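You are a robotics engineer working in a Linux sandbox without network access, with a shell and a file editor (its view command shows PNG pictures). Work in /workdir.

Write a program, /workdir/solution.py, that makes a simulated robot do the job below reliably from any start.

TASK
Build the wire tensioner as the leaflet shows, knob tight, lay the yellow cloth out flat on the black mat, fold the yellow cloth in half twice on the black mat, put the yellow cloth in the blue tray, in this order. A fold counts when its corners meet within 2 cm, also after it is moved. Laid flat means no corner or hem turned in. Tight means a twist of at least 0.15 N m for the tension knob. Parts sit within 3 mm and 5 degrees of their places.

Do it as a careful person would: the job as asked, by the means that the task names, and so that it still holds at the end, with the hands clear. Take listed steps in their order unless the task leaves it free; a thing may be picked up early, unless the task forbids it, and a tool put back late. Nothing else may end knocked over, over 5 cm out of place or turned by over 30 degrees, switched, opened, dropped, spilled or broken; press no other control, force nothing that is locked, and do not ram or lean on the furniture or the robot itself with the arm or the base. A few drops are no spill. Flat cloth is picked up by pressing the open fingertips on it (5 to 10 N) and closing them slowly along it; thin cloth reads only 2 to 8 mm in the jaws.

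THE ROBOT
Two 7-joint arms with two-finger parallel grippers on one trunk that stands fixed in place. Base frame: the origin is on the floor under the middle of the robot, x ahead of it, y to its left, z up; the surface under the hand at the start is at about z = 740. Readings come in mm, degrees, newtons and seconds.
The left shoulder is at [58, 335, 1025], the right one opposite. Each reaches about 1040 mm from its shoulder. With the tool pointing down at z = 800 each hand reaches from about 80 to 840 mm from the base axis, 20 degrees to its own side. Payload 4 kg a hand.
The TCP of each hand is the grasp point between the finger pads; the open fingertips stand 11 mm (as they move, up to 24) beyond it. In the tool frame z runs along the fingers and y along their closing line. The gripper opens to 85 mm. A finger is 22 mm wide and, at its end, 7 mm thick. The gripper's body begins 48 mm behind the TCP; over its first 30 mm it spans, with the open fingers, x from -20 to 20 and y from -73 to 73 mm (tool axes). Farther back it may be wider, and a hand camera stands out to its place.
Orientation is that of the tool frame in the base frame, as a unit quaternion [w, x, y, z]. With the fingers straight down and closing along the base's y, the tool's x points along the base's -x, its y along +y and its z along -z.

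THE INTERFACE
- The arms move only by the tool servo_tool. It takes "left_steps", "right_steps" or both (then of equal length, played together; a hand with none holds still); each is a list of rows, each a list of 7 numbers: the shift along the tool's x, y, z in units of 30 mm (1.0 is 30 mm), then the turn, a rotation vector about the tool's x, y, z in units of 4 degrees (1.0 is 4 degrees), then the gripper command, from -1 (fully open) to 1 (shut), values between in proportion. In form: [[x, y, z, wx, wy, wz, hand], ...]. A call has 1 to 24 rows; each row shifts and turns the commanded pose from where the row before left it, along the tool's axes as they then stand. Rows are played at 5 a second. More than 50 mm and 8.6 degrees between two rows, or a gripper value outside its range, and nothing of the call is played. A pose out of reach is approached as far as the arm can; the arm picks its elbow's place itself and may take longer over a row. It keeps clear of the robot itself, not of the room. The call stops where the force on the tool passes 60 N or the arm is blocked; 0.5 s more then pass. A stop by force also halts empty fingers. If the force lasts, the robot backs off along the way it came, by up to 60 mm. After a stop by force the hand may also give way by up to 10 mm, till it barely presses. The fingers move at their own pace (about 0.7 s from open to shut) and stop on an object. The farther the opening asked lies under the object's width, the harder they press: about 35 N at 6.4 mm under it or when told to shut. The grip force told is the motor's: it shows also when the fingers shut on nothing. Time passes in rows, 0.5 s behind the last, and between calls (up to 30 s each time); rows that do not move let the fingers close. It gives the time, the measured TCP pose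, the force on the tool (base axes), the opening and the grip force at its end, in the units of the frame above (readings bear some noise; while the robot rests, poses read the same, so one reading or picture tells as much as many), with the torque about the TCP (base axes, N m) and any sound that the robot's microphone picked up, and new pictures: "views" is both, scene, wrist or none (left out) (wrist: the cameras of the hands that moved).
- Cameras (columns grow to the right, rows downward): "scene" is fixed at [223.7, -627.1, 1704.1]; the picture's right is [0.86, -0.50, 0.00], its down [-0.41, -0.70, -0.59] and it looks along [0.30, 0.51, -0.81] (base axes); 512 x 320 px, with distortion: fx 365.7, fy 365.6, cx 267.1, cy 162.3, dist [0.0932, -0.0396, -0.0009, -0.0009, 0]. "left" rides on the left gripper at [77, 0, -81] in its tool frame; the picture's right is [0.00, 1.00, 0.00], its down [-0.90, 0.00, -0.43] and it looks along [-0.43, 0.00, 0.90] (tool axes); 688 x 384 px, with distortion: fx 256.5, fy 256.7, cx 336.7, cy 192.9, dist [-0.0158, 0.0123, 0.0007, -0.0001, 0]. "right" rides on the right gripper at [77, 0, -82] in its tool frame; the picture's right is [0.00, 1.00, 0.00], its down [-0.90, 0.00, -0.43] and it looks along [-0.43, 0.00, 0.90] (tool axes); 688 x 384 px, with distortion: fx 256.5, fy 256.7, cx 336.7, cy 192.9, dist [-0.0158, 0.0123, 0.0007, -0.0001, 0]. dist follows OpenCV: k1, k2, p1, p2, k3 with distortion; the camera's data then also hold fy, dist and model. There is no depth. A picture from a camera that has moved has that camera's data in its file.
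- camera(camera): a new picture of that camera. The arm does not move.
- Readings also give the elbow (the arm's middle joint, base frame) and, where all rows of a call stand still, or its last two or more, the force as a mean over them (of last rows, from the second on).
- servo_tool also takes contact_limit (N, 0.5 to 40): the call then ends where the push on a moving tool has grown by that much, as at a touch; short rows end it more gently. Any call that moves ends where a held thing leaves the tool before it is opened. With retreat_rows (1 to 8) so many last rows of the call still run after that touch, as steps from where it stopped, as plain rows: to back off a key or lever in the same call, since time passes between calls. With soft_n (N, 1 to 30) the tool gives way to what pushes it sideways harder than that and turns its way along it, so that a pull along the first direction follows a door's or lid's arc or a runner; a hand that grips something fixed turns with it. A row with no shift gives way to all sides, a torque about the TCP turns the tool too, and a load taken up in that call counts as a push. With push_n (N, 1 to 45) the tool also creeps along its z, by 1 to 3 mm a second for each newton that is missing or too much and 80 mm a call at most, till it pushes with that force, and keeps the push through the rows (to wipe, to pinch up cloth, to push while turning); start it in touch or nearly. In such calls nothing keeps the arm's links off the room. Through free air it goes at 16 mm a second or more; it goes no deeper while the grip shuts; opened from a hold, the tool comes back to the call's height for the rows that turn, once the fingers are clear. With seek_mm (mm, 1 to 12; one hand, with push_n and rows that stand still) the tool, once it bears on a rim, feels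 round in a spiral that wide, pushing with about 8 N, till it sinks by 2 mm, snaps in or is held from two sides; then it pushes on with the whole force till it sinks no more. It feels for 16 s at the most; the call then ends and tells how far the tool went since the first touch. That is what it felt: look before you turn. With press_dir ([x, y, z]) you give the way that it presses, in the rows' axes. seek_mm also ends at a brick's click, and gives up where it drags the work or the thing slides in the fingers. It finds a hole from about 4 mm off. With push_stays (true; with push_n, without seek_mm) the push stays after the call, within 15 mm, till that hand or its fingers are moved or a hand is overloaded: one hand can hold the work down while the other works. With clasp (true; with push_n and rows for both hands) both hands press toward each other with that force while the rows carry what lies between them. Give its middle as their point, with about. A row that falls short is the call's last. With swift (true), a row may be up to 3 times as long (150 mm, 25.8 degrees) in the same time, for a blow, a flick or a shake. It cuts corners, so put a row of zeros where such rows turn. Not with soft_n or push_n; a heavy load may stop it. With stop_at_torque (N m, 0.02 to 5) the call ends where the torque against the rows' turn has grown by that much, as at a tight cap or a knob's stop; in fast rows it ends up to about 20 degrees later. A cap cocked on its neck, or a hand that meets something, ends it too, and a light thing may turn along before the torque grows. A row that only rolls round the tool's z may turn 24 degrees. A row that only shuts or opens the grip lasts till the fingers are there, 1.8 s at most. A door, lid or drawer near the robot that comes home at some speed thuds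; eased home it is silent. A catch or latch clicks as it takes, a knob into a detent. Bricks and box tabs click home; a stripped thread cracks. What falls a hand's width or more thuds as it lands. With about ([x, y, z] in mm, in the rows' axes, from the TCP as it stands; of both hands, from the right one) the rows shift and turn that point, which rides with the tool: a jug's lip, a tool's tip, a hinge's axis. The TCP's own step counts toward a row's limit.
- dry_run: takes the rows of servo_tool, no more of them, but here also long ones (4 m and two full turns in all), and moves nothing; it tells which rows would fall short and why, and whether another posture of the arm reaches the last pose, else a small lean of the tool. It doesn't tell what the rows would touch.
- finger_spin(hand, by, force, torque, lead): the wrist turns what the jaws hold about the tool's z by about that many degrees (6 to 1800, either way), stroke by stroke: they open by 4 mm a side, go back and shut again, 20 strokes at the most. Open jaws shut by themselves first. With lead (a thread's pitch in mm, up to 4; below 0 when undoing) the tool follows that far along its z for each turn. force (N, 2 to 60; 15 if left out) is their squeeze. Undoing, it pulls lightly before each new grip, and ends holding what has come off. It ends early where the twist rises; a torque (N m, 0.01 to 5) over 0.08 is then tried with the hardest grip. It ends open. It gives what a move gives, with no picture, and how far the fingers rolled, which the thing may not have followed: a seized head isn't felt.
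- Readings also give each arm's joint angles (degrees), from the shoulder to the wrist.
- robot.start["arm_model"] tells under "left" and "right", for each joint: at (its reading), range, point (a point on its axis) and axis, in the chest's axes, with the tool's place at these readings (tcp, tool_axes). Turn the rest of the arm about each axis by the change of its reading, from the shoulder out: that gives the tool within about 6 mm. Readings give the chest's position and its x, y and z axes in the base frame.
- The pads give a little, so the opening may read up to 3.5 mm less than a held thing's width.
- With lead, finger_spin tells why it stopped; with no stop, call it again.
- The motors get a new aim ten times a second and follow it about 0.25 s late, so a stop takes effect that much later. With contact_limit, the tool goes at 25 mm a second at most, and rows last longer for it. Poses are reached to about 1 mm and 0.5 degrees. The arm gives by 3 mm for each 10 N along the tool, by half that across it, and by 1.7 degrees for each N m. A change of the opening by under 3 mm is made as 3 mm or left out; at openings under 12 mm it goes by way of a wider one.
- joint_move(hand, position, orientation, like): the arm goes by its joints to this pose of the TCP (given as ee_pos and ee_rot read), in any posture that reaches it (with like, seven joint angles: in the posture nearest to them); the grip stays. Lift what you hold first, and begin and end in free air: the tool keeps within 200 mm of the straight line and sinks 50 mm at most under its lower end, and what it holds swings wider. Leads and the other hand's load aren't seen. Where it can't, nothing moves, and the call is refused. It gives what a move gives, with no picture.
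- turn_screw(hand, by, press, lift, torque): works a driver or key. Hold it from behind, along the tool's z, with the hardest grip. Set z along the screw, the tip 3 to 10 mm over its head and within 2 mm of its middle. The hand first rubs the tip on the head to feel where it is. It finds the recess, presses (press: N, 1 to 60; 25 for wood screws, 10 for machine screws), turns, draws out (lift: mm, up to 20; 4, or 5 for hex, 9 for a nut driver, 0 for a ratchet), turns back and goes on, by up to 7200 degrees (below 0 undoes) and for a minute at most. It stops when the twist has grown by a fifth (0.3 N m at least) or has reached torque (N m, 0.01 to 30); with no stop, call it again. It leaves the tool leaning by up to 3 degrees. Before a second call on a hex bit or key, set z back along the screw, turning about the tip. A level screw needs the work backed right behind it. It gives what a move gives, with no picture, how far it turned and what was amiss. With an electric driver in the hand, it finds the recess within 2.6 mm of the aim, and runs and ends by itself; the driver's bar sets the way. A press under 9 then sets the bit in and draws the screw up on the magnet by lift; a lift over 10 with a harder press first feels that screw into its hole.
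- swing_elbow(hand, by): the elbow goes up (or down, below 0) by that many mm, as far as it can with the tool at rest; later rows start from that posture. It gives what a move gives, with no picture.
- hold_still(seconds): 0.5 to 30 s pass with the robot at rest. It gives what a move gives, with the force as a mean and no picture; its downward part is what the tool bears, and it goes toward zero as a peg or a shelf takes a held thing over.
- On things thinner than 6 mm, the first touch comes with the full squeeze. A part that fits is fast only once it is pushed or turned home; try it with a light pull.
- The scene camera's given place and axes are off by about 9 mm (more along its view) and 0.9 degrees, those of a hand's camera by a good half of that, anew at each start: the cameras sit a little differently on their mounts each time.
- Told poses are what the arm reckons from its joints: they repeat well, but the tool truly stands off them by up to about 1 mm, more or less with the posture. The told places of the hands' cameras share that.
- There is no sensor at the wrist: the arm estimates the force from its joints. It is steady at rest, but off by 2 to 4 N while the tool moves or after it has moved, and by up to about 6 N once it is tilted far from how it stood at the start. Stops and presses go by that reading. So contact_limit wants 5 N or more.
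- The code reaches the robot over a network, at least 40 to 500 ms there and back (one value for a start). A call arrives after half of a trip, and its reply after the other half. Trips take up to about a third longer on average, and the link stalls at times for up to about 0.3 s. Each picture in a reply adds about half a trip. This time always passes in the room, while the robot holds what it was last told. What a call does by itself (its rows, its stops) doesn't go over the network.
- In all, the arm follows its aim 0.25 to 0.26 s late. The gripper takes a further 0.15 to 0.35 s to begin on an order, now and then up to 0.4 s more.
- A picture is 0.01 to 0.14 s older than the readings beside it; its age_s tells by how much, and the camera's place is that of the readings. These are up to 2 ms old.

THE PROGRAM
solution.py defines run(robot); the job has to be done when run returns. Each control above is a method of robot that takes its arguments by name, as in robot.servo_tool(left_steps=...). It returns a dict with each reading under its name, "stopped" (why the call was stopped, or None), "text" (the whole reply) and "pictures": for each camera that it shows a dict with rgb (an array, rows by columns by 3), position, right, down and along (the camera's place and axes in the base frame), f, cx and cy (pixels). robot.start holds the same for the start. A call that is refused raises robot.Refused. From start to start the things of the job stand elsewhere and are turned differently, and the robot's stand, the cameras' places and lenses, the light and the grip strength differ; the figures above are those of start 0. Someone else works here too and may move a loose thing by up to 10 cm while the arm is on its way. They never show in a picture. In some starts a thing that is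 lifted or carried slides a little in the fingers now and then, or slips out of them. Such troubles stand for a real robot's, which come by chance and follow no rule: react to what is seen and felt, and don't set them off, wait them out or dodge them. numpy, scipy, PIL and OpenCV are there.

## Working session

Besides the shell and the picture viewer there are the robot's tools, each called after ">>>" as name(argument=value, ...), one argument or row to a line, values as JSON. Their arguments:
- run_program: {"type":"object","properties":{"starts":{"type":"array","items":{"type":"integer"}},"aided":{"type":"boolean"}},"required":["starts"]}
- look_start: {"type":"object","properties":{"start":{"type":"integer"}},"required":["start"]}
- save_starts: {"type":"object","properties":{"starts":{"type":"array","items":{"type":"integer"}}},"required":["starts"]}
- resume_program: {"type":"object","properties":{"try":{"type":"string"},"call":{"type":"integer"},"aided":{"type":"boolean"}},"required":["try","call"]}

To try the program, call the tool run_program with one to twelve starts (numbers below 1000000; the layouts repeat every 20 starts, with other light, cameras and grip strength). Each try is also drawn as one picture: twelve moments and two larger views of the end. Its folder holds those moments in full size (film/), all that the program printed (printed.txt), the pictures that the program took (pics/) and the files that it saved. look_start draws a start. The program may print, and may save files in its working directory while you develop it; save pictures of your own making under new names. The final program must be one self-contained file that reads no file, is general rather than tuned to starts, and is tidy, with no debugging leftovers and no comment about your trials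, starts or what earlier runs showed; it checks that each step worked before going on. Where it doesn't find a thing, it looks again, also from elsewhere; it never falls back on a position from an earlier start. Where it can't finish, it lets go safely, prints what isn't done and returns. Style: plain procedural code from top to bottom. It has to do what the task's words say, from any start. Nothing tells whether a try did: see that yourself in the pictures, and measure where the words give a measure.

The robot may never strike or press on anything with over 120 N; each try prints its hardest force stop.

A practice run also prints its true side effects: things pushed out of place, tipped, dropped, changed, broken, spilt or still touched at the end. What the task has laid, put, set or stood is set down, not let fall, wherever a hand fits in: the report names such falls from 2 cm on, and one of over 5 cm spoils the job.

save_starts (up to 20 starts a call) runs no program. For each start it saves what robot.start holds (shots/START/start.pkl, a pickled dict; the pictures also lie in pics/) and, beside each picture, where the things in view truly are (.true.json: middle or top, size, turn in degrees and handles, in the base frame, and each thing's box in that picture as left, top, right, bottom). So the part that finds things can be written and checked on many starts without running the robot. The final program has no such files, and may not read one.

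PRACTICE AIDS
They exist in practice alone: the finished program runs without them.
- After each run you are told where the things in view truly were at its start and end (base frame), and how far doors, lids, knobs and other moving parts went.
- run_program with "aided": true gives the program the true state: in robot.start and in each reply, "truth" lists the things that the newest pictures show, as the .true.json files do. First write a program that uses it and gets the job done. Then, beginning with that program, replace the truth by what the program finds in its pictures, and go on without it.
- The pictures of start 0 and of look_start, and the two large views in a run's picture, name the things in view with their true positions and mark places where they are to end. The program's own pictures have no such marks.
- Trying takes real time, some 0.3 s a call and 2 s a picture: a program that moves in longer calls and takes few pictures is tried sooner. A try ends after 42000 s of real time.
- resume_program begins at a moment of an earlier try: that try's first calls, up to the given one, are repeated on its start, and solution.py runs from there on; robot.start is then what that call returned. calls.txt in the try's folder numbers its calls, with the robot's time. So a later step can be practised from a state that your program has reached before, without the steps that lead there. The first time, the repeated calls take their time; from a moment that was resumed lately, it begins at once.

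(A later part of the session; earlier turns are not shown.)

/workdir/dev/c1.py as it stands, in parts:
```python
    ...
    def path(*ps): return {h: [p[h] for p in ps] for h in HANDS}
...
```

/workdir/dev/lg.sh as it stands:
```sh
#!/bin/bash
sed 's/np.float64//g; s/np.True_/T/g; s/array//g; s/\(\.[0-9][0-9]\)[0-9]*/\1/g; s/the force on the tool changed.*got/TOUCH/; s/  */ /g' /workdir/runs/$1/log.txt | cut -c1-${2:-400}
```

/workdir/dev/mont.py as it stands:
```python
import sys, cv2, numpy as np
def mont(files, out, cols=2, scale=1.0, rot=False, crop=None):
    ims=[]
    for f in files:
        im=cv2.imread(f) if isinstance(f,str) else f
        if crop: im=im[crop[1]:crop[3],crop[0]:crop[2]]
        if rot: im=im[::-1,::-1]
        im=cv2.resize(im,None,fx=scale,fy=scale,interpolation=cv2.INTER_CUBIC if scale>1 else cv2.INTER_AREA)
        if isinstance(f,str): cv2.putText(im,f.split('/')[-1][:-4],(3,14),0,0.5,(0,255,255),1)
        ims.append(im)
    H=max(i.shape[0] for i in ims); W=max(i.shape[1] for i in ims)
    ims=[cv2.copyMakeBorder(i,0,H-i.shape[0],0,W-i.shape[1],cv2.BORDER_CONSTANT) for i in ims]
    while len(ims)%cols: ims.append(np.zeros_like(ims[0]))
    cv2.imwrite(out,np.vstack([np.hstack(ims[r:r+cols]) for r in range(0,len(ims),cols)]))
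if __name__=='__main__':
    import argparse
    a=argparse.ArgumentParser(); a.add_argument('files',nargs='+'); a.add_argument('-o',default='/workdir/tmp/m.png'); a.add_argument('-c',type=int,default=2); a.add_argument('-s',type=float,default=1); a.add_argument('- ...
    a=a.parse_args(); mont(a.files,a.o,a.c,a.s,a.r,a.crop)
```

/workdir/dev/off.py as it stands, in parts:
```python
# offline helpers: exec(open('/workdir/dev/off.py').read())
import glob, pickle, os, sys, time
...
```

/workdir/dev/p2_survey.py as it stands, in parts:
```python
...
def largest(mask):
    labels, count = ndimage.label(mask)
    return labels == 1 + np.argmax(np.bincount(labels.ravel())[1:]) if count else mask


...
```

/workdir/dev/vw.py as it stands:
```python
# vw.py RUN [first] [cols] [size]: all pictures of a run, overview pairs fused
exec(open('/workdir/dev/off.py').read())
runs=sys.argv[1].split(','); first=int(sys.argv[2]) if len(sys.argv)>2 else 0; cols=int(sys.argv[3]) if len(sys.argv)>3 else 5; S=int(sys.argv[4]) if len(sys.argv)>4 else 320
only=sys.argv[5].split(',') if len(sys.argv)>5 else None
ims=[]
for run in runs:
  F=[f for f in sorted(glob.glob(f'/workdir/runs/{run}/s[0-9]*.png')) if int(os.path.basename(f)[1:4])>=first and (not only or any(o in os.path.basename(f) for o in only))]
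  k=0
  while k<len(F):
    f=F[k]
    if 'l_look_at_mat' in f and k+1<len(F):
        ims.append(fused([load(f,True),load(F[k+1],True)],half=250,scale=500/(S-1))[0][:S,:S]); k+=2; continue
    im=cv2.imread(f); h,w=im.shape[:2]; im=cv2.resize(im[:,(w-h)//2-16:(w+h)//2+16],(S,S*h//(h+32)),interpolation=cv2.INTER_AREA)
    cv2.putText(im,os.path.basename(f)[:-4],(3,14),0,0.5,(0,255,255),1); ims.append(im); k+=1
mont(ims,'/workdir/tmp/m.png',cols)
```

View /workdir/tmp/m.png

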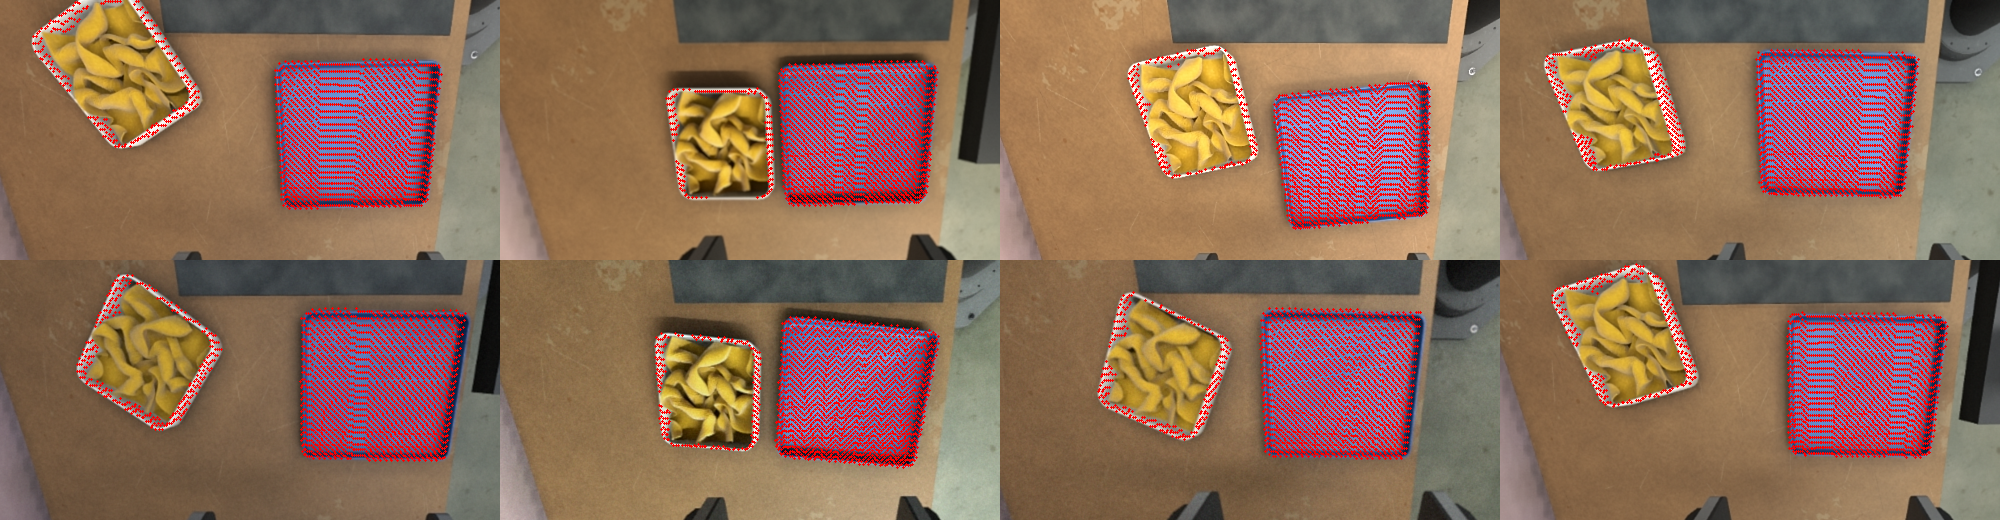

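>>> run_program(
  starts=[0,1,4,6,8,9,10,11],
  aided=true,
)

```text
start 0: the program ran to its end; ended at 649 s after 269 calls; force stops 0; side effects: tn cloth is still touched; picture: runs/025_start0/film.png
truly, at the start (base frame, mm): tensioner foot middle [398.0, -181.0, 791.0], turned -71.0 degrees; pressure disc middle [688.0, -153.0, 744.0], turned 79.0 degrees; felt pad middle [470.0, -303.0, 745.0], turned 131.0 degrees; felt pad middle [611.0, -285.0, 745.0], turned 156.0 degrees; pressure disc middle [634.0, -407.0, 744.0], turned 159.0 degrees; buffer sleeve middle [743.0, -267.0, 751.0], turned 164.0 degrees; thrust collar middle [453.0, -411.0, 744.0], turned 44.0 degrees; tension knob middle [607.0, -191.0, 748.0], turned -126.0 degrees; yellow cloth middle [811.0, 379.0, 760.0], its own corners [[813.0, 460.0, 781.0], [708.0, 413.0, 745.0], [788.0, 282.0, 776.0], [894.0, 334.0, 745.0]], 25% lying open; black mat top [545.0, 100.0, 742.0], turned -90.0 degrees; tray top [470.0, 471.0, 744.0], turned -89.0 degrees; blue tray middle [470.0, 471.0, 752.0], turned -89.0 degrees
truly, at the end (base frame, mm): tensioner foot middle [398.0, -181.0, 791.0], turned -71.0 degrees; pressure disc middle [688.0, -153.0, 744.0], turned 79.0 degrees; felt pad middle [470.0, -303.0, 745.0], turned 131.0 degrees; felt pad middle [611.0, -285.0, 745.0], turned 156.0 degrees; pressure disc middle [634.0, -407.0, 744.0], turned 159.0 degrees; buffer sleeve middle [743.0, -267.0, 751.0], turned 164.0 degrees; thrust collar middle [453.0, -411.0, 744.0], turned 44.0 degrees; tension knob middle [607.0, -191.0, 748.0], turned -126.0 degrees; yellow cloth middle [464.0, 147.0, 748.0], its own corners [[562.0, 335.0, 747.0], [631.0, 70.0, 743.0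], [346.0, 18.0, 743.0], [372.0, 245.0, 745.0]], 76% lying open; black mat top [545.0, 100.0, 742.0], turned -90.0 degrees; tray top [470.0, 471.0, 744.0], turned -89.0 degrees; blue tray middle [470.0, 471.0, 752.0], turned -89.0 degrees

start 1: the program ran to its end; ended at 624 s after 277 calls; force stops 0; side effects: tn cloth is still touched; picture: runs/025_start1/film.png
truly, at the start (base frame, mm): tensioner foot middle [402.0, -233.0, 791.0], turned -157.0 degrees; pressure disc middle [393.0, -350.0, 744.0], turned 137.0 degrees; felt pad middle [288.0, -354.0, 745.0], turned 46.0 degrees; felt pad middle [550.0, -394.0, 745.0], turned 79.0 degrees; pressure disc middle [550.0, -464.0, 744.0], turned 156.0 degrees; buffer sleeve middle [527.0, -237.0, 751.0], turned 157.0 degrees; thrust collar middle [288.0, -413.0, 744.0], turned -134.0 degrees; tension knob middle [431.0, -470.0, 748.0], turned 67.0 degrees; yellow cloth middle [593.0, 425.0, 760.0], its own corners [[636.0, 494.0, 781.0], [523.0, 507.0, 745.0], [524.0, 354.0, 776.0], [641.0, 344.0, 745.0]], 24% lying open; black mat top [445.0, 50.0, 742.0], turned -90.0 degrees; tray top [377.0, 417.0, 744.0], turned -89.0 degrees; white tub middle [592.0, 426.0, 760.0], turned -90.0 degrees; tensioner leaflet middle [781.0, -292.0, 873.0], turned -92.0 degrees; blue tray middle [377.0, 417.0, 752.0], turned -89.0 degrees
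truly, at the end (base frame, mm): tensioner foot middle [402.0, -233.0, 791.0], turned -157.0 degrees; pressure disc middle [393.0, -350.0, 744.0], turned 137.0 degrees; felt pad middle [288.0, -354.0, 745.0], turned 46.0 degrees; felt pad middle [550.0, -394.0, 745.0], turned 79.0 degrees; pressure disc middle [550.0, -464.0, 744.0], turned 156.0 degrees; buffer sleeve middle [527.0, -237.0, 751.0], turned 157.0 degrees; thrust collar middle [288.0, -413.0, 744.0], turned -134.0 degrees; tension knob middle [431.0, -470.0, 748.0], turned 67.0 degrees; yellow cloth middle [466.0, 73.0, 748.0], its own corners [[310.0, -63.0, 745.0], [302.0, 189.0, 753.0], [599.0, 218.0, 743.0], [600.0, -55.0, 743.0]], 85% lying open; black mat top [445.0, 50.0, 742.0], turned -90.0 degrees; tray top [377.0, 417.0, 744.0], turned -89.0 degrees; blue tray middle [377.0, 417.0, 752.0], turned -89.0 degrees; white tub middle [592.0, 426.0, 760.0], turned -90.0 degrees

start 4: the program ran to its end; ended at 737 s after 279 calls; force stops 0; side effects: tn cloth is still touched; picture: runs/025_start4/film.png
truly, at the start (base frame, mm): tensioner foot middle [449.0, -151.0, 793.0], turned -47.0 degrees; pressure disc middle [615.0, -355.0, 744.0], turned 159.0 degrees; felt pad middle [322.0, -369.0, 745.0], turned 55.0 degrees; felt pad middle [251.0, -208.0, 745.0], turned -72.0 degrees; pressure disc middle [372.0, -280.0, 744.0], turned -3.0 degrees; buffer sleeve middle [503.0, -319.0, 751.0], turned 49.0 degrees; thrust collar middle [314.0, -231.0, 744.0], turned -3.0 degrees; tension knob middle [619.0, -211.0, 748.0], turned 51.0 degrees; yellow cloth middle [699.0, 408.0, 760.0], its own corners [[774.0, 438.0, 781.0], [691.0, 516.0, 745.0], [601.0, 392.0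, 776.0], [690.0, 315.0, 745.0]], 25% lying open; black mat top [445.0, 100.0, 742.0], turned -90.0 degrees; tray top [351.0, 457.0, 744.0], turned -91.0 degrees; blue tray middle [351.0, 457.0, 752.0], turned -91.0 degrees; tensioner leaflet middle [800.0, -258.0, 873.0], turned -87.0 degrees
truly, at the end (base frame, mm): tensioner foot middle [449.0, -151.0, 793.0], turned -47.0 degrees; pressure disc middle [615.0, -355.0, 744.0], turned 159.0 degrees; felt pad middle [322.0, -369.0, 745.0], turned 55.0 degrees; felt pad middle [251.0, -208.0, 745.0], turned -72.0 degrees; pressure disc middle [372.0, -280.0, 744.0], turned -3.0 degrees; buffer sleeve middle [503.0, -319.0, 751.0], turned 49.0 degrees; thrust collar middle [314.0, -231.0, 744.0], turned -3.0 degrees; tension knob middle [619.0, -211.0, 748.0], turned 51.0 degrees; yellow cloth middle [445.0, 136.0, 748.0], its own corners [[298.0, -30.0, 743.0], [575.0, 4.0, 743.0], [537.0, 300.0, 743.0], [332.0, 176.0, 746.0]], 81% lying open; black mat top [445.0, 100.0, 742.0], turned -90.0 degrees; tray top [351.0, 457.0, 744.0], turned -91.0 degrees; blue tray middle [351.0, 457.0, 752.0], turned -91.0 degrees; white tub middle [699.0, 410.0, 760.0], turned -127.0 degrees

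start 6: the program ran to its end; ended at 731 s after 338 calls; force stops 0; side effects: none; picture: runs/025_start6/film.png
truly, at the start (base frame, mm): tensioner foot middle [398.0, -208.0, 791.0], turned -16.0 degrees; pressure disc middle [503.0, -188.0, 744.0], turned 84.0 degrees; felt pad middle [689.0, -308.0, 745.0], turned 39.0 degrees; felt pad middle [696.0, -168.0, 745.0], turned -150.0 degrees; pressure disc middle [487.0, -310.0, 744.0], turned 32.0 degrees; buffer sleeve middle [622.0, -183.0, 751.0], turned 45.0 degrees; thrust collar middle [594.0, -267.0, 744.0], turned -107.0 degrees; tension knob middle [392.0, -325.0, 748.0], turned 127.0 degrees; yellow cloth middle [707.0, 457.0, 760.0], its own corners [[756.0, 522.0, 781.0], [644.0, 546.0, 745.0], [632.0, 393.0, 776.0], [748.0, 373.0, 745.0]], 24% lying open; black mat top [545.0, 100.0, 742.0], turned -90.0 degrees; tray top [474.0, 465.0, 744.0], turned -96.0 degrees; blue tray middle [474.0, 465.0, 752.0], turned -96.0 degrees; white tub middle [706.0, 458.0, 760.0], turned -95.0 degrees
truly, at the end (base frame, mm): tensioner foot middle [398.0, -208.0, 791.0], turned -16.0 degrees; pressure disc middle [503.0, -188.0, 744.0], turned 84.0 degrees; felt pad middle [689.0, -308.0, 745.0], turned 39.0 degrees; felt pad middle [696.0, -168.0, 745.0], turned -150.0 degrees; pressure disc middle [487.0, -310.0, 744.0], turned 32.0 degrees; buffer sleeve middle [622.0, -183.0, 751.0], turned 45.0 degrees; thrust collar middle [594.0, -267.0, 744.0], turned -107.0 degrees; tension knob middle [392.0, -325.0, 748.0], turned 127.0 degrees; yellow cloth middle [495.0, 457.0, 758.0], its own corners [[502.0, 556.0, 752.0], [455.0, 514.0, 758.0], [462.0, 537.0, 747.0], [423.0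, 507.0, 751.0]], 26% lying open; black mat top [545.0, 100.0, 742.0], turned -90.0 degrees; tray top [474.0, 465.0, 744.0], turned -96.0 degrees; blue tray middle [474.0, 465.0, 752.0], turned -96.0 degrees

start 8: the program ran to its end; ended at 665 s after 275 calls; force stops 0; side effects: none; picture: runs/025_start8/film.png
truly, at the start (base frame, mm): tensioner foot middle [299.0, -270.0, 791.0], turned 57.0 degrees; pressure disc middle [535.0, -383.0, 744.0], turned -142.0 degrees; felt pad middle [616.0, -297.0, 745.0], turned -73.0 degrees; felt pad middle [419.0, -187.0, 746.0], turned 84.0 degrees; pressure disc middle [332.0, -376.0, 744.0], turned -38.0 degrees; buffer sleeve middle [493.0, -266.0, 751.0], turned 159.0 degrees; thrust collar middle [358.0, -438.0, 744.0], turned 125.0 degrees; tension knob middle [493.0, -190.0, 748.0], turned 89.0 degrees; yellow cloth middle [733.0, 326.0, 760.0], its own corners [[756.0, 403.0, 781.0], [643.0, 388.0, 745.0], [684.0, 240.0, 776.0], [799.0, 260.0, 745.0]], 25% lying open; black mat top [445.0, 50.0, 742.0], turned -90.0 degrees; tray top [369.0, 403.0, 744.0], turned -91.0 degrees; tensioner leaflet middle [791.0, -278.0, 873.0], turned -96.0 degrees; blue tray middle [369.0, 403.0, 752.0], turned -91.0 degrees
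truly, at the end (base frame, mm): tensioner foot middle [299.0, -270.0, 791.0], turned 57.0 degrees; pressure disc middle [535.0, -383.0, 744.0], turned -142.0 degrees; felt pad middle [616.0, -297.0, 745.0], turned -73.0 degrees; felt pad middle [419.0, -187.0, 746.0], turned 84.0 degrees; pressure disc middle [332.0, -376.0, 744.0], turned -38.0 degrees; buffer sleeve middle [493.0, -266.0, 751.0], turned 159.0 degrees; thrust collar middle [358.0, -438.0, 744.0], turned 125.0 degrees; tension knob middle [493.0, -190.0, 748.0], turned 89.0 degrees; yellow cloth middle [513.0, 61.0, 747.0], its own corners [[568.0, -155.0, 761.0], [390.0, 33.0, 756.0], [579.0, 280.0, 741.0], [422.0, 71.0, 743.0]], 52% lying open; black mat top [445.0, 50.0, 742.0], turned -90.0 degrees; tray top [369.0, 403.0, 744.0], turned -91.0 degrees; tensioner leaflet middle [791.0, -278.0, 873.0], turned -96.0 degrees; blue tray middle [369.0, 403.0, 752.0], turned -91.0 degrees

start 9: the program ran to its end; ended at 396 s after 195 calls; force stops 0; side effects: none; picture: runs/025_start9/film.png
truly, at the start (base frame, mm): tensioner foot middle [307.0, -328.0, 793.0], turned -114.0 degrees; pressure disc middle [574.0, -379.0, 744.0], turned -83.0 degrees; felt pad middle [567.0, -441.0, 745.0], turned 128.0 degrees; felt pad middle [344.0, -442.0, 745.0], turned 28.0 degrees; pressure disc middle [482.0, -363.0, 744.0], turned -120.0 degrees; buffer sleeve middle [570.0, -521.0, 751.0], turned -25.0 degrees; thrust collar middle [432.0, -520.0, 744.0], turned 115.0 degrees; tension knob middle [344.0, -547.0, 748.0], turned 75.0 degrees; yellow cloth middle [635.0, 286.0, 760.0], its own corners [[691.0, 345.0, 781.0], [583.0, 381.0, 745.0], [553.0, 231.0, 776.0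], [666.0, 198.0, 745.0]], 24% lying open; black mat top [445.0, -50.0, 742.0], turned -90.0 degrees; tray top [368.0, 315.0, 744.0], turned -93.0 degrees; blue tray middle [368.0, 315.0, 752.0], turned -93.0 degrees; white tub middle [634.0, 287.0, 760.0], turned -102.0 degrees
truly, at the end (base frame, mm): tensioner foot middle [307.0, -328.0, 793.0], turned -114.0 degrees; pressure disc middle [574.0, -379.0, 744.0], turned -83.0 degrees; felt pad middle [567.0, -441.0, 745.0], turned 128.0 degrees; felt pad middle [344.0, -442.0, 745.0], turned 28.0 degrees; pressure disc middle [482.0, -363.0, 744.0], turned -120.0 degrees; buffer sleeve middle [570.0, -521.0, 751.0], turned -25.0 degrees; thrust collar middle [432.0, -520.0, 744.0], turned 115.0 degrees; tension knob middle [344.0, -547.0, 748.0], turned 75.0 degrees; yellow cloth middle [355.0, 278.0, 763.0], its own corners [[392.0, 163.0, 769.0], [236.0, 189.0, 747.0], [303.0, 349.0, 745.0], [369.0, 364.0, 745.0]], 28% lying open; black mat top [445.0, -50.0, 742.0], turned -90.0 degrees; tray top [368.0, 315.0, 744.0], turned -93.0 degrees; blue tray middle [368.0, 315.0, 752.0], turned -93.0 degrees; white tub middle [634.0, 287.0, 760.0], turned -102.0 degrees

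start 10: the program ran to its end; ended at 660 s after 284 calls; force stops 0; side effects: none; picture: runs/025_start10/film.png
truly, at the start (base frame, mm): tensioner foot middle [468.0, -150.0, 793.0], turned -10.0 degrees; pressure disc middle [525.0, -419.0, 744.0], turned -177.0 degrees; felt pad middle [356.0, -339.0, 745.0], turned 144.0 degrees; felt pad middle [588.0, -216.0, 745.0], turned 177.0 degrees; pressure disc middle [494.0, -319.0, 744.0], turned 139.0 degrees; buffer sleeve middle [736.0, -186.0, 751.0], turned -16.0 degrees; thrust collar middle [748.0, -394.0, 744.0], turned -44.0 degrees; tension knob middle [676.0, -169.0, 748.0], turned -130.0 degrees; yellow cloth middle [824.0, 419.0, 760.0], its own corners [[891.0, 464.0, 781.0], [793.0, 523.0, 745.0], [732.0, 382.0, 776.0], [835.0, 326.0, 745.0]], 24% lying open; black mat top [545.0, 100.0, 742.0], turned -90.0 degrees; tray top [477.0, 448.0, 744.0], turned -89.0 degrees
truly, at the end (base frame, mm): tensioner foot middle [468.0, -150.0, 793.0], turned -10.0 degrees; pressure disc middle [525.0, -419.0, 744.0], turned -177.0 degrees; felt pad middle [588.0, -216.0, 745.0], turned 177.0 degrees; pressure disc middle [494.0, -319.0, 744.0], turned 139.0 degrees; buffer sleeve middle [736.0, -186.0, 751.0], turned -16.0 degrees; thrust collar middle [748.0, -394.0, 744.0], turned -44.0 degrees; tension knob middle [676.0, -169.0, 748.0], turned -130.0 degrees; yellow cloth middle [504.0, 131.0, 746.0], its own corners [[685.0, 278.0, 750.0], [629.0, -20.0, 743.0], [359.0, -20.0, 747.0], [357.0, 268.0, 754.0]], 84% lying open; black mat top [545.0, 100.0, 742.0], turned -90.0 degrees; tray top [477.0, 448.0, 744.0], turned -89.0 degrees; blue tray middle [477.0, 448.0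, 752.0], turned -89.0 degrees

start 11: the program ran to its end; ended at 665 s after 277 calls; force stops 0; side effects: tn cloth is still touched; picture: runs/025_start11/film.png
truly, at the start (base frame, mm): tensioner foot middle [377.0, -185.0, 793.0], turned 1.0 degrees; pressure disc middle [500.0, -486.0, 744.0], turned 14.0 degrees; felt pad middle [464.0, -330.0, 745.0], turned 40.0 degrees; felt pad middle [308.0, -296.0, 745.0], turned -94.0 degrees; pressure disc middle [470.0, -114.0, 746.0], turned 4.0 degrees; buffer sleeve middle [507.0, -191.0, 751.0], turned 63.0 degrees; thrust collar middle [348.0, -447.0, 744.0], turned 102.0 degrees; tension knob middle [540.0, -365.0, 748.0], turned 173.0 degrees; yellow cloth middle [688.0, 352.0, 760.0], its own corners [[736.0, 417.0, 781.0], [624.0, 439.0, 745.0], [613.0, 286.0, 776.0], [730.0, 268.0, 745.0]], 25% lying open; black mat top [445.0, 50.0, 742.0], turned -90.0 degrees; tray top [378.0, 431.0, 744.0], turned -87.0 degrees; white tub middle [687.0, 353.0, 760.0], turned -95.0 degrees; tensioner leaflet middle [786.0, -353.0, 873.0], turned -97.0 degrees; blue tray middle [378.0, 431.0, 752.0], turned -87.0 degrees
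truly, at the end (base frame, mm): tensioner foot middle [377.0, -185.0, 793.0], turned 1.0 degrees; felt pad middle [308.0, -296.0, 745.0], turned -94.0 degrees; pressure disc middle [470.0, -114.0, 746.0], turned 4.0 degrees; thrust collar middle [348.0, -447.0, 744.0], turned 102.0 degrees; yellow cloth middle [495.0, 60.0, 745.0], its own corners [[636.0, 236.0, 743.0], [345.0, 211.0, 745.0], [349.0, -82.0, 744.0], [608.0, -77.0, 743.0]], 91% lying open; black mat top [445.0, 50.0, 742.0], turned -90.0 degrees; tray top [378.0, 431.0, 744.0], turned -87.0 degrees; blue tray middle [378.0, 431.0, 752.0], turned -87.0 degrees; white tub middle [687.0, 353.0, 760.0], turned -95.0 degrees
```

```bash
cd /workdir/dev; python3 vw.py 025_start0,025_start1,025_start4,025_start11 20 7 280 look_at_mat; for s in 0 1 4 11; do echo == $s; ./lg.sh 025_start$s 150 | grep "pinched\|short\|!!\|missed" | sed "s/(\[[^]]*\])//g; s/pinched//; s/[][()',]//g" | tr '\n' ';'; echo; done
```

```text
== 0
143|235|s22  left 4.2 ;185|335|s24  left 4.6 ;224|430|s26  left 3.0  right 2.3 ;262|534|s29  left 8.7  right 2.7 ;295|623|s32  left 3.0  right 2.7 ;334|732|s35  left 2.7  right 2.7 ;369|821|s38  left 2.7  right 2.7 ;404|911|s41  left 11.8  right 3.4 ;439|988|s44  left 2.7  right 3.4 ;482|1107|s47  left 3.4 ;515|1176|s49  left 3.0  right 3.0 ;555|1291|s52  left 2.7  right 3.4 ;589|1384|s55  left 3.4  right 2.3 ;623|1481|s58  left 6.1  right 2.7 ;
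== 1
134|233|s22  left 2.9 ;168|323|s24  left 4.0  right 3.2 ;203|414|s27  left 4.4  right 3.2 ;243|548|s30  left 6.1  right 3.6 ;274|643|s33  left 7.6  right 9.1 ;313|755|s36  left 3.6 ;341|810|s38 !! stopped in row 5 left hand: the held thing left the tool; the commanded pose is now the measured one;348|831|s38  left 2.9  right 4.0 ;379|914|s41  left 2.9  right 2.5 ;412|998|s44  left 2.9  right 3.2 ;448|1085|s47  left 8.4  right 2.9 ;486|1155|s50  left 2.5  right 4.0 ;528|1261|s53  left 3.2 ;564|1336|s55  left 2.9  right 2.5 ;602|1436|s58  left 2.5  right 2.9 ;
== 4
122|185|s20 !! stopped in row 3 left hand: the held thing left the tool; the commanded pose is now the measured one;190|383|s24  left 2.8 ;232|471|s26  left 2.5  right 2.8 ;274|577|s29  left 2.8  right 3.1 ;320|693|s32  left 3.7  right 3.1 ;362|805|s35  left 2.8  right 2.5 ;398|890|s38  left 2.8  right 4.3 ;437|980|s41  left 2.8  right 3.1 ;474|1062|s44  left 4.0  right 3.1 ;511|1151|s47  left 4.0  right 3.1 ;554|1276|s50  left 7.8  right 2.8 ;593|1384|s53  left 3.1  right 2.8 ;635|1503|s56  left 2.8  right 4.0 ;675|1599|s59  left 3.7  right 2.8 ;711|1677|s62  left 2.8  right 2.8 ;
== 11
150|292|s22  left 2.9 ;191|392|s24  left 2.9 ;227|456|s26  left 2.6 ;264|540|s28  left 2.6  right 2.6 ;298|627|s31  left 2.6  right 2.6 ;339|715|s34  left 3.8  right 2.6 ;376|808|s37  left 2.6  right 2.6 ;409|884|s40  left 1.9  right 1.9 ;442|959|s43  left 2.6  right 5.1 ;480|1053|s46  left 2.9  right 2.6 ;520|1141|s49  left 2.9  right 3.2 ;558|1226|s52  left 5.1  right 3.8 ;596|1313|s55  left 2.6  right 2.6 ;598|1325|s55 short    398. 174. ;600|1332|s55 short    394. 16;602|1336|s55 short    395. 1;602|1339|s55 short    401. ;638|1419|s58  left 4.8  right 4.8 ;
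```

View /workdir/tmp/m.png

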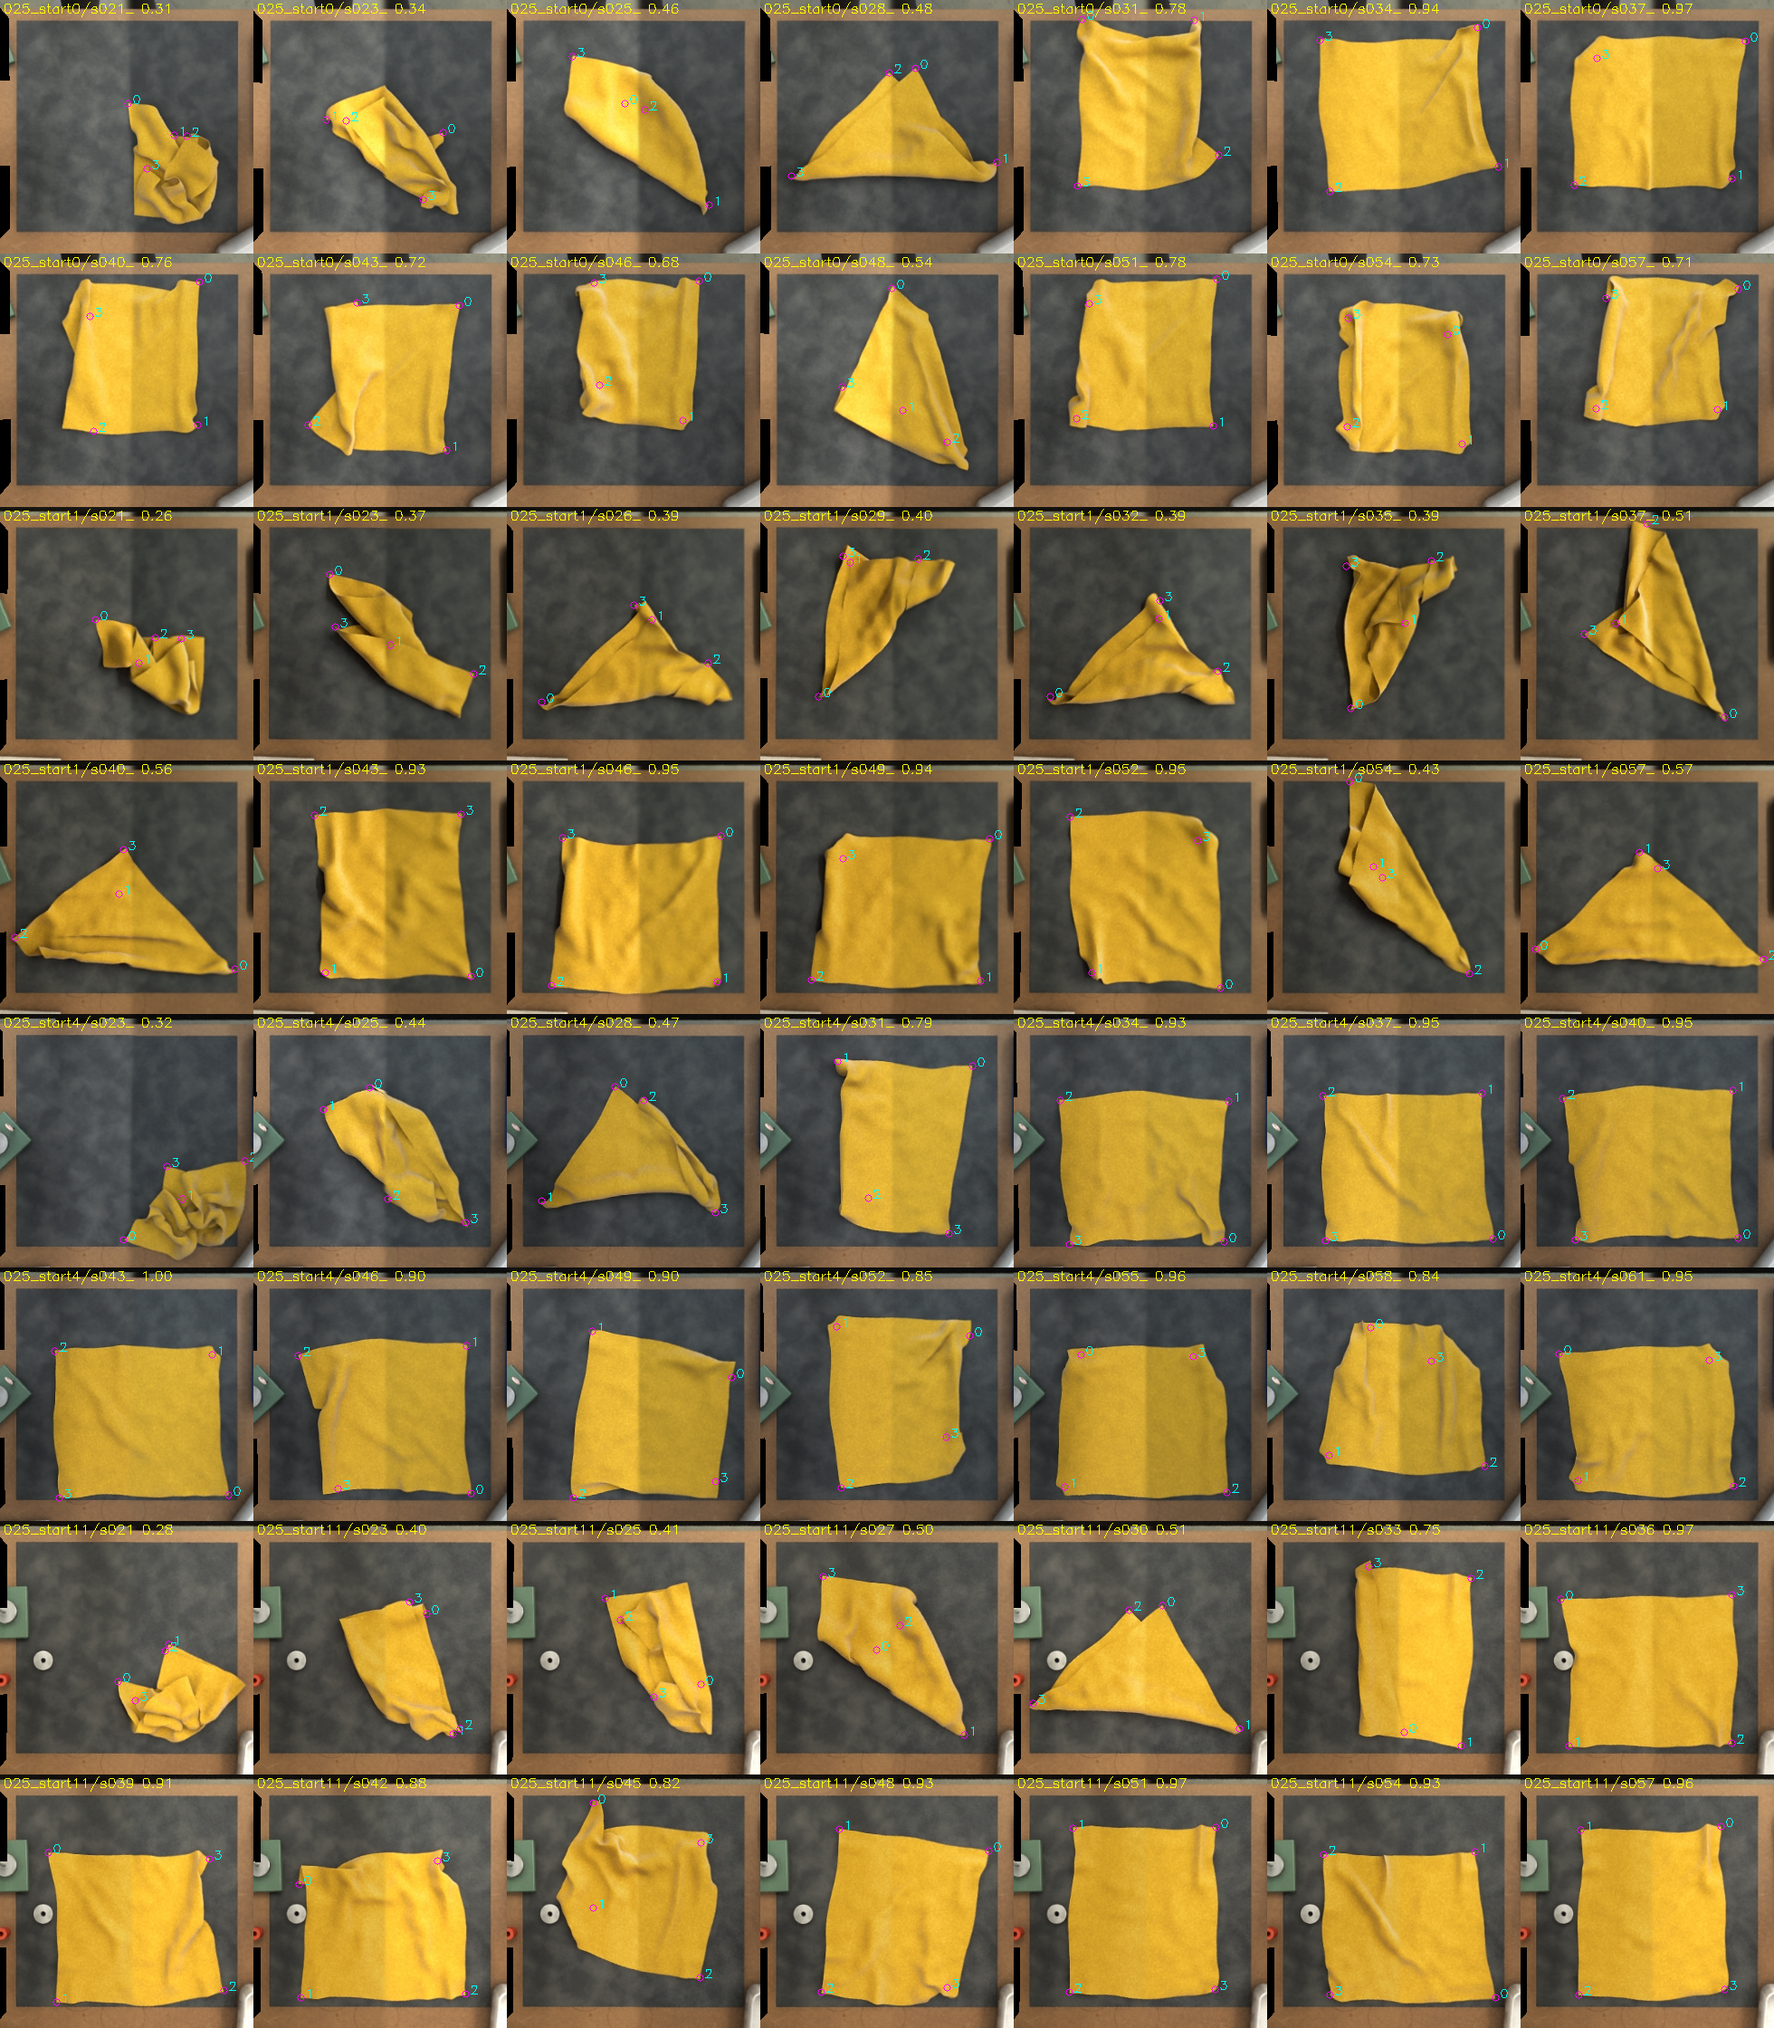

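```bash
cd /workdir/dev; python3 - <<'EOF'
exec(open('/workdir/dev/off.py').read())
ims=[]
for s in (0,4,11):
    for f in sorted(glob.glob(f'/workdir/runs/025_start{s}/s*_s_hang.png'))[1:7]:
        im=cv2.imread(f); hsv=cv2.cvtColor(im,cv2.COLOR_BGR2HSV); m=largest((hsv[...,0]>19)&(hsv[...,0]<32)&(hsv[...,1]>150)); c=np.argwhere(m).mean(0).astype(int) if m.any() else (160,256)
        im=cv2.copyMakeBorder(im,70,70,70,70,0)[c[0]:c[0]+140,c[1]:c[1]+140]; im=cv2.resize(im,(320,320),interpolation=cv2.INTER_CUBIC); cv2.putText(im,f'{s} '+os.path.basename(f)[:4],(3,14),0,0.5,(0,255,255),1); ims.append(im)
mont(ims,'/workdir/tmp/m.png',6)
EOF
for s in 0 4; do ./lg.sh 025_start$s 150 | grep "hang" | sed -n 2,8p; done; for s in 6 9; do echo == $s; ./lg.sh 025_start$s 190 | grep variant;  ./lg.sh 025_start$s 190 | sed -n '/FLAT/,$p'; done
```

```text
[270|563|s30] hang [[756, 27, 1082], [730, 203, 1115], [752, 244, 835], [761, -40, 838]] 0.13 1126.0 [8.0, 2.7]
[307|671|s33] hang [[707, 232, 1048], [689, 242, 848], [757, -9, 801], [725, 1, 1033]] 0.21 1068.0 [3.0, 2.3]
[342|762|s36] hang [[309, 278, 805], [322, 226, 1030], [321, -5, 1032], [295, -32, 794]] 0.25 1063.0 [2.7, 2.7]
[376|846|s39] hang [[752, 202, 1081], [752, 213, 867], [752, 27, 850], [766, 25, 1046]] 0.17 1121.0 [2.7, 2.7]
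[411|932|s42] hang [[280, 239, 837], [283, 203, 1089], [297, 18, 1021], [260, 42, 835]] 0.18 1112.0 [10.6, 2.3]
[447|1022|s45] hang [[752, 191, 1080], [783, 182, 861], [793, 41, 900], [759, 73, 1086]] 0.17 1134.0 [2.7, 3.0]
[527|1223|s50] hang [[750, 198, 1082], [760, 216, 887], [767, 21, 865], [737, 57, 1095]] 0.16 1121.0 [2.7, 2.7]
[285|619|s30] hang [[699, 217, 1080], [675, 1, 1110], [661, 42, 848], [754, 236, 828]] 0.17 1125.0 [2.8, 2.8]
[332|740|s33] hang [[295, 236, 1040], [298, 271, 806], [301, -39, 808], [290, -2, 1029]] 0.22 1060.0 [2.8, 2.8]
[369|829|s36] hang [[673, 263, 805], [695, 226, 1030], [702, 9, 1031], [678, -34, 811]] 0.24 1066.0 [2.8, 2.5]
[407|920|s39] hang [[298, 226, 1030], [273, 261, 797], [304, -51, 810], [296, 6, 1030]] 0.23 1062.0 [2.8, 2.5]
[445|1007|s42] hang [[687, 264, 799], [699, 227, 1030], [702, -4, 1035], [711, -34, 802]] 0.23 1067.0 [2.8, 2.8]
[482|1088|s45] hang [[299, 230, 1030], [303, 262, 808], [280, -49, 791], [295, 2, 1029]] 0.18 1061.0 [2.5, 2.8]
[524|1204|s48] hang [[263, 227, 847], [217, 49, 809], [248, 28, 1081], [215, 209, 1083]] 0.17 1114.0 [4.0, 2.8]
== 6
[77|60|s18] variant 11 0
[595|1360|s58] FLAT
[608|1378|s58] pinched [('left', 3.7, ([404., 246., 767., 272., -0., -0.])), ('right', 5.3, ([415., -28., 767., -87., 0., 0.]))]
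[618|1414|s59] hang [[650, 176, 1041], [357, 178, 1037], [347, 184, 762], [604, 169, 770]] 0.11 1069.0 [2.3, 2.3]
[627|1442|s60] lower corner left [617.9 149.2] [647. 135.5] [(78.19, (2.18))]
[627|1444|s61] lower corner right [346. 153.3] [353. 135.5] [(85.59, (4.14))]
[627|1444|s61] mid [[650, 44, 795], [356, 45, 792], [347, 152, 746], [606, 145, 750]] 0.56 823.0 [2.3, 2.3]
[636|1475|s65] rel [[632, 136, 743], [336, 146, 745], [338, 172, 746], [587, 178, 747]] 0.53 764.0 [54.1, 54.5]
[641|1479|s67] FOLDED [[632, 136, 743], [336, 146, 745], [338, 172, 746], [587, 178, 747]] 0.53 764.0 [84.9, 85.1]
[641|1479|s67] apart {'03': 62, '12': 26, '01': 296, 'max': 296}
[641|1479|s67] rectangle [ 25.1 -5.9 -18.1 12.6] [False, True, True, True] 1.04
[654|1499|s67] pinched [('left', 3.2, ([397., 157., 767., 269., -0., -0.])), ('right', 4.4, ([ 392., 3., 768., -271., 0., -0.]))]
[660|1516|s68] hang [[362, 149, 778], [343, 108, 978], [365, 141, 987], [359, 141, 801]] 0.1 1021.0 [3.2, 1.6]
[668|1541|s69] lower corner left [403.9 147.8] [403.3 137.3] [(93.12, (3.50))]
[668|1542|s70] mid [[408, 151, 753], [476, 107, 760], [489, 141, 779], [423, 134, 756]] 0.27 812.0 [3.2, 1.6]
[679|1564|s72] FOLDED [[405, 151, 752], [462, 107, 747], [460, 137, 750], [421, 133, 756]] 0.3 776.0 [85.1, 84.9]
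[679|1564|s72] apart {'03': 24, '12': 30, '01': 72, 'max': 72}
[679|1564|s72] rectangle [-10. 30.3 -31.4 -8.1] [False, True, False, True] 1.22
[685|1567|s73] tray {'middle': ([475.4, 463. ]), 'sides': ([239.3, 220.3]), 'yaw': -5.44}
[702|1621|s73] pinched [('left', 6.9, ([553., 60., 770., 181., -0., -0.]))]
[706|1643|s74] lifted [[506, 75, 778], [402, 100, 914], [398, 80, 873], [435, 95, 812]] 0.12 968.0 [4.4, 84.9]
[720|1702|s75] down [[505, 553, 754], [466, 511, 762], [469, 536, 752], [423, 507, 749]] 0.23 791.0 [4.4, 84.9]
[729|1727|s77] tray {'middle': ([475.2, 462.2]), 'sides': ([239.3, 220. ]), 'yaw': -5.37}
[729|1727|s77] TRAY [[502, 556, 752], [455, 514, 758], [462, 537, 747], [423, 507, 751]] 0.26 783.0 [85.1, 84.9]
[729|1727|s77] apart {'03': 93, '12': 26, '01': 63, 'max': 93}
== 9
[72|61|s18] variant 16 0
[260|550|s33] FLAT
[274|566|s33] pinched [('left', 1.9, ([377., 151., 768., 268., -0., -0.])), ('right', 4.8, ([ 368., -126., 768., -92., 0., -0.]))]
[284|599|s34] hang [[651, 70, 775], [364, 108, 757], [342, 108, 1037], [634, 113, 1019]] 0.1 1064.0 [1.9, 1.9]
[293|625|s35] lower corner left [661.6 59.9] [638.3 60. ] [(83.06, (1.73))]
[293|626|s36] lower corner right [369.1 89.9] [341.7 60. ] [(82.17, (3.68))]
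[293|626|s36] mid [[662, 60, 744], [369, 90, 743], [341, -28, 794], [634, -22, 777]] 0.55 821.0 [1.9, 2.4]
[302|654|s40] rel [[663, 71, 743], [372, 101, 743], [367, 83, 745], [652, 11, 745]] 0.52 767.0 [54.0, 54.0]
[306|657|s42] FOLDED [[663, 71, 743], [372, 101, 743], [367, 83, 745], [652, 11, 745]] 0.52 767.0 [85.2, 85.2]
[306|657|s42] apart {'03': 61, '12': 19, '01': 293, 'max': 296}
[306|657|s42] rectangle [ 0.3 -15.5 2.8 -3.5] [True, True, True, True] 1.00
[319|679|s42] pinched [('left', 2.9, ([434., 79., 768., 260., -0., -0.])), ('right', 2.9, ([ 408., -66., 768., -280., 0., -0.]))]
[324|699|s43] hang [[389, 61, 756], [351, 56, 979], [344, 40, 984], [388, 53, 789]] 0.13 1026.0 [2.9, 2.4]
[331|727|s44] lower corner left [361.5 59.5] [393.3 58.1] [(77.25, (2.12))]
[331|728|s45] lower corner right [367.1 -58.7] [ 393.3 -108.1] []
[331|728|s45] mid [[363, 61, 746], [479, 57, 771], [472, 40, 776], [425, 36, 744]] 0.3 819.0 [2.9, 2.4]
[339|767|s49] rel [[351, 77, 746], [444, 79, 743], [380, 64, 746], [419, 36, 743]] 0.28 779.0 [54.4, 54.4]
[346|771|s51] FOLDED [[351, 77, 746], [444, 79, 743], [380, 64, 746], [419, 36, 743]] 0.28 779.0 [85.2, 85.2]
[346|771|s51] apart {'03': 79, '12': 66, '01': 93, 'max': 93}
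[346|771|s51] rectangle [ 4.9 23. -11. -14.3] [True, False, True, True] 1.09
[351|775|s52] tray {'middle': ([367.8, 313.9]), 'sides': ([238.7, 218.8]), 'yaw': -3.46}
[369|819|s52] pinched [('left', 4.0, ([514., -10., 769., 170., -0., -0.]))]
[374|838|s53] lifted [[356, 31, 743], [425, 48, 761], [385, 65, 862], [491, -3, 807]] 0.15 962.0 [1.9, 85.2]
[385|877|s54] down [[391, 163, 770], [234, 184, 759], [308, 350, 745], [369, 365, 745]] 0.26 812.0 [1.9, 85.2]
[395|899|s56] tray {'middle': ([382.8, 312.7]), 'sides': ([209.2, 218.6]), 'yaw': -3.41}
[395|899|s56] TRAY [[392, 163, 769], [236, 189, 747], [303, 349, 745], [369, 364, 745]] 0.28 812.0 [85.2, 85.2]
[395|899|s56] apart {'03': 204, '12': 173, '01': 160, 'max': 220}
```

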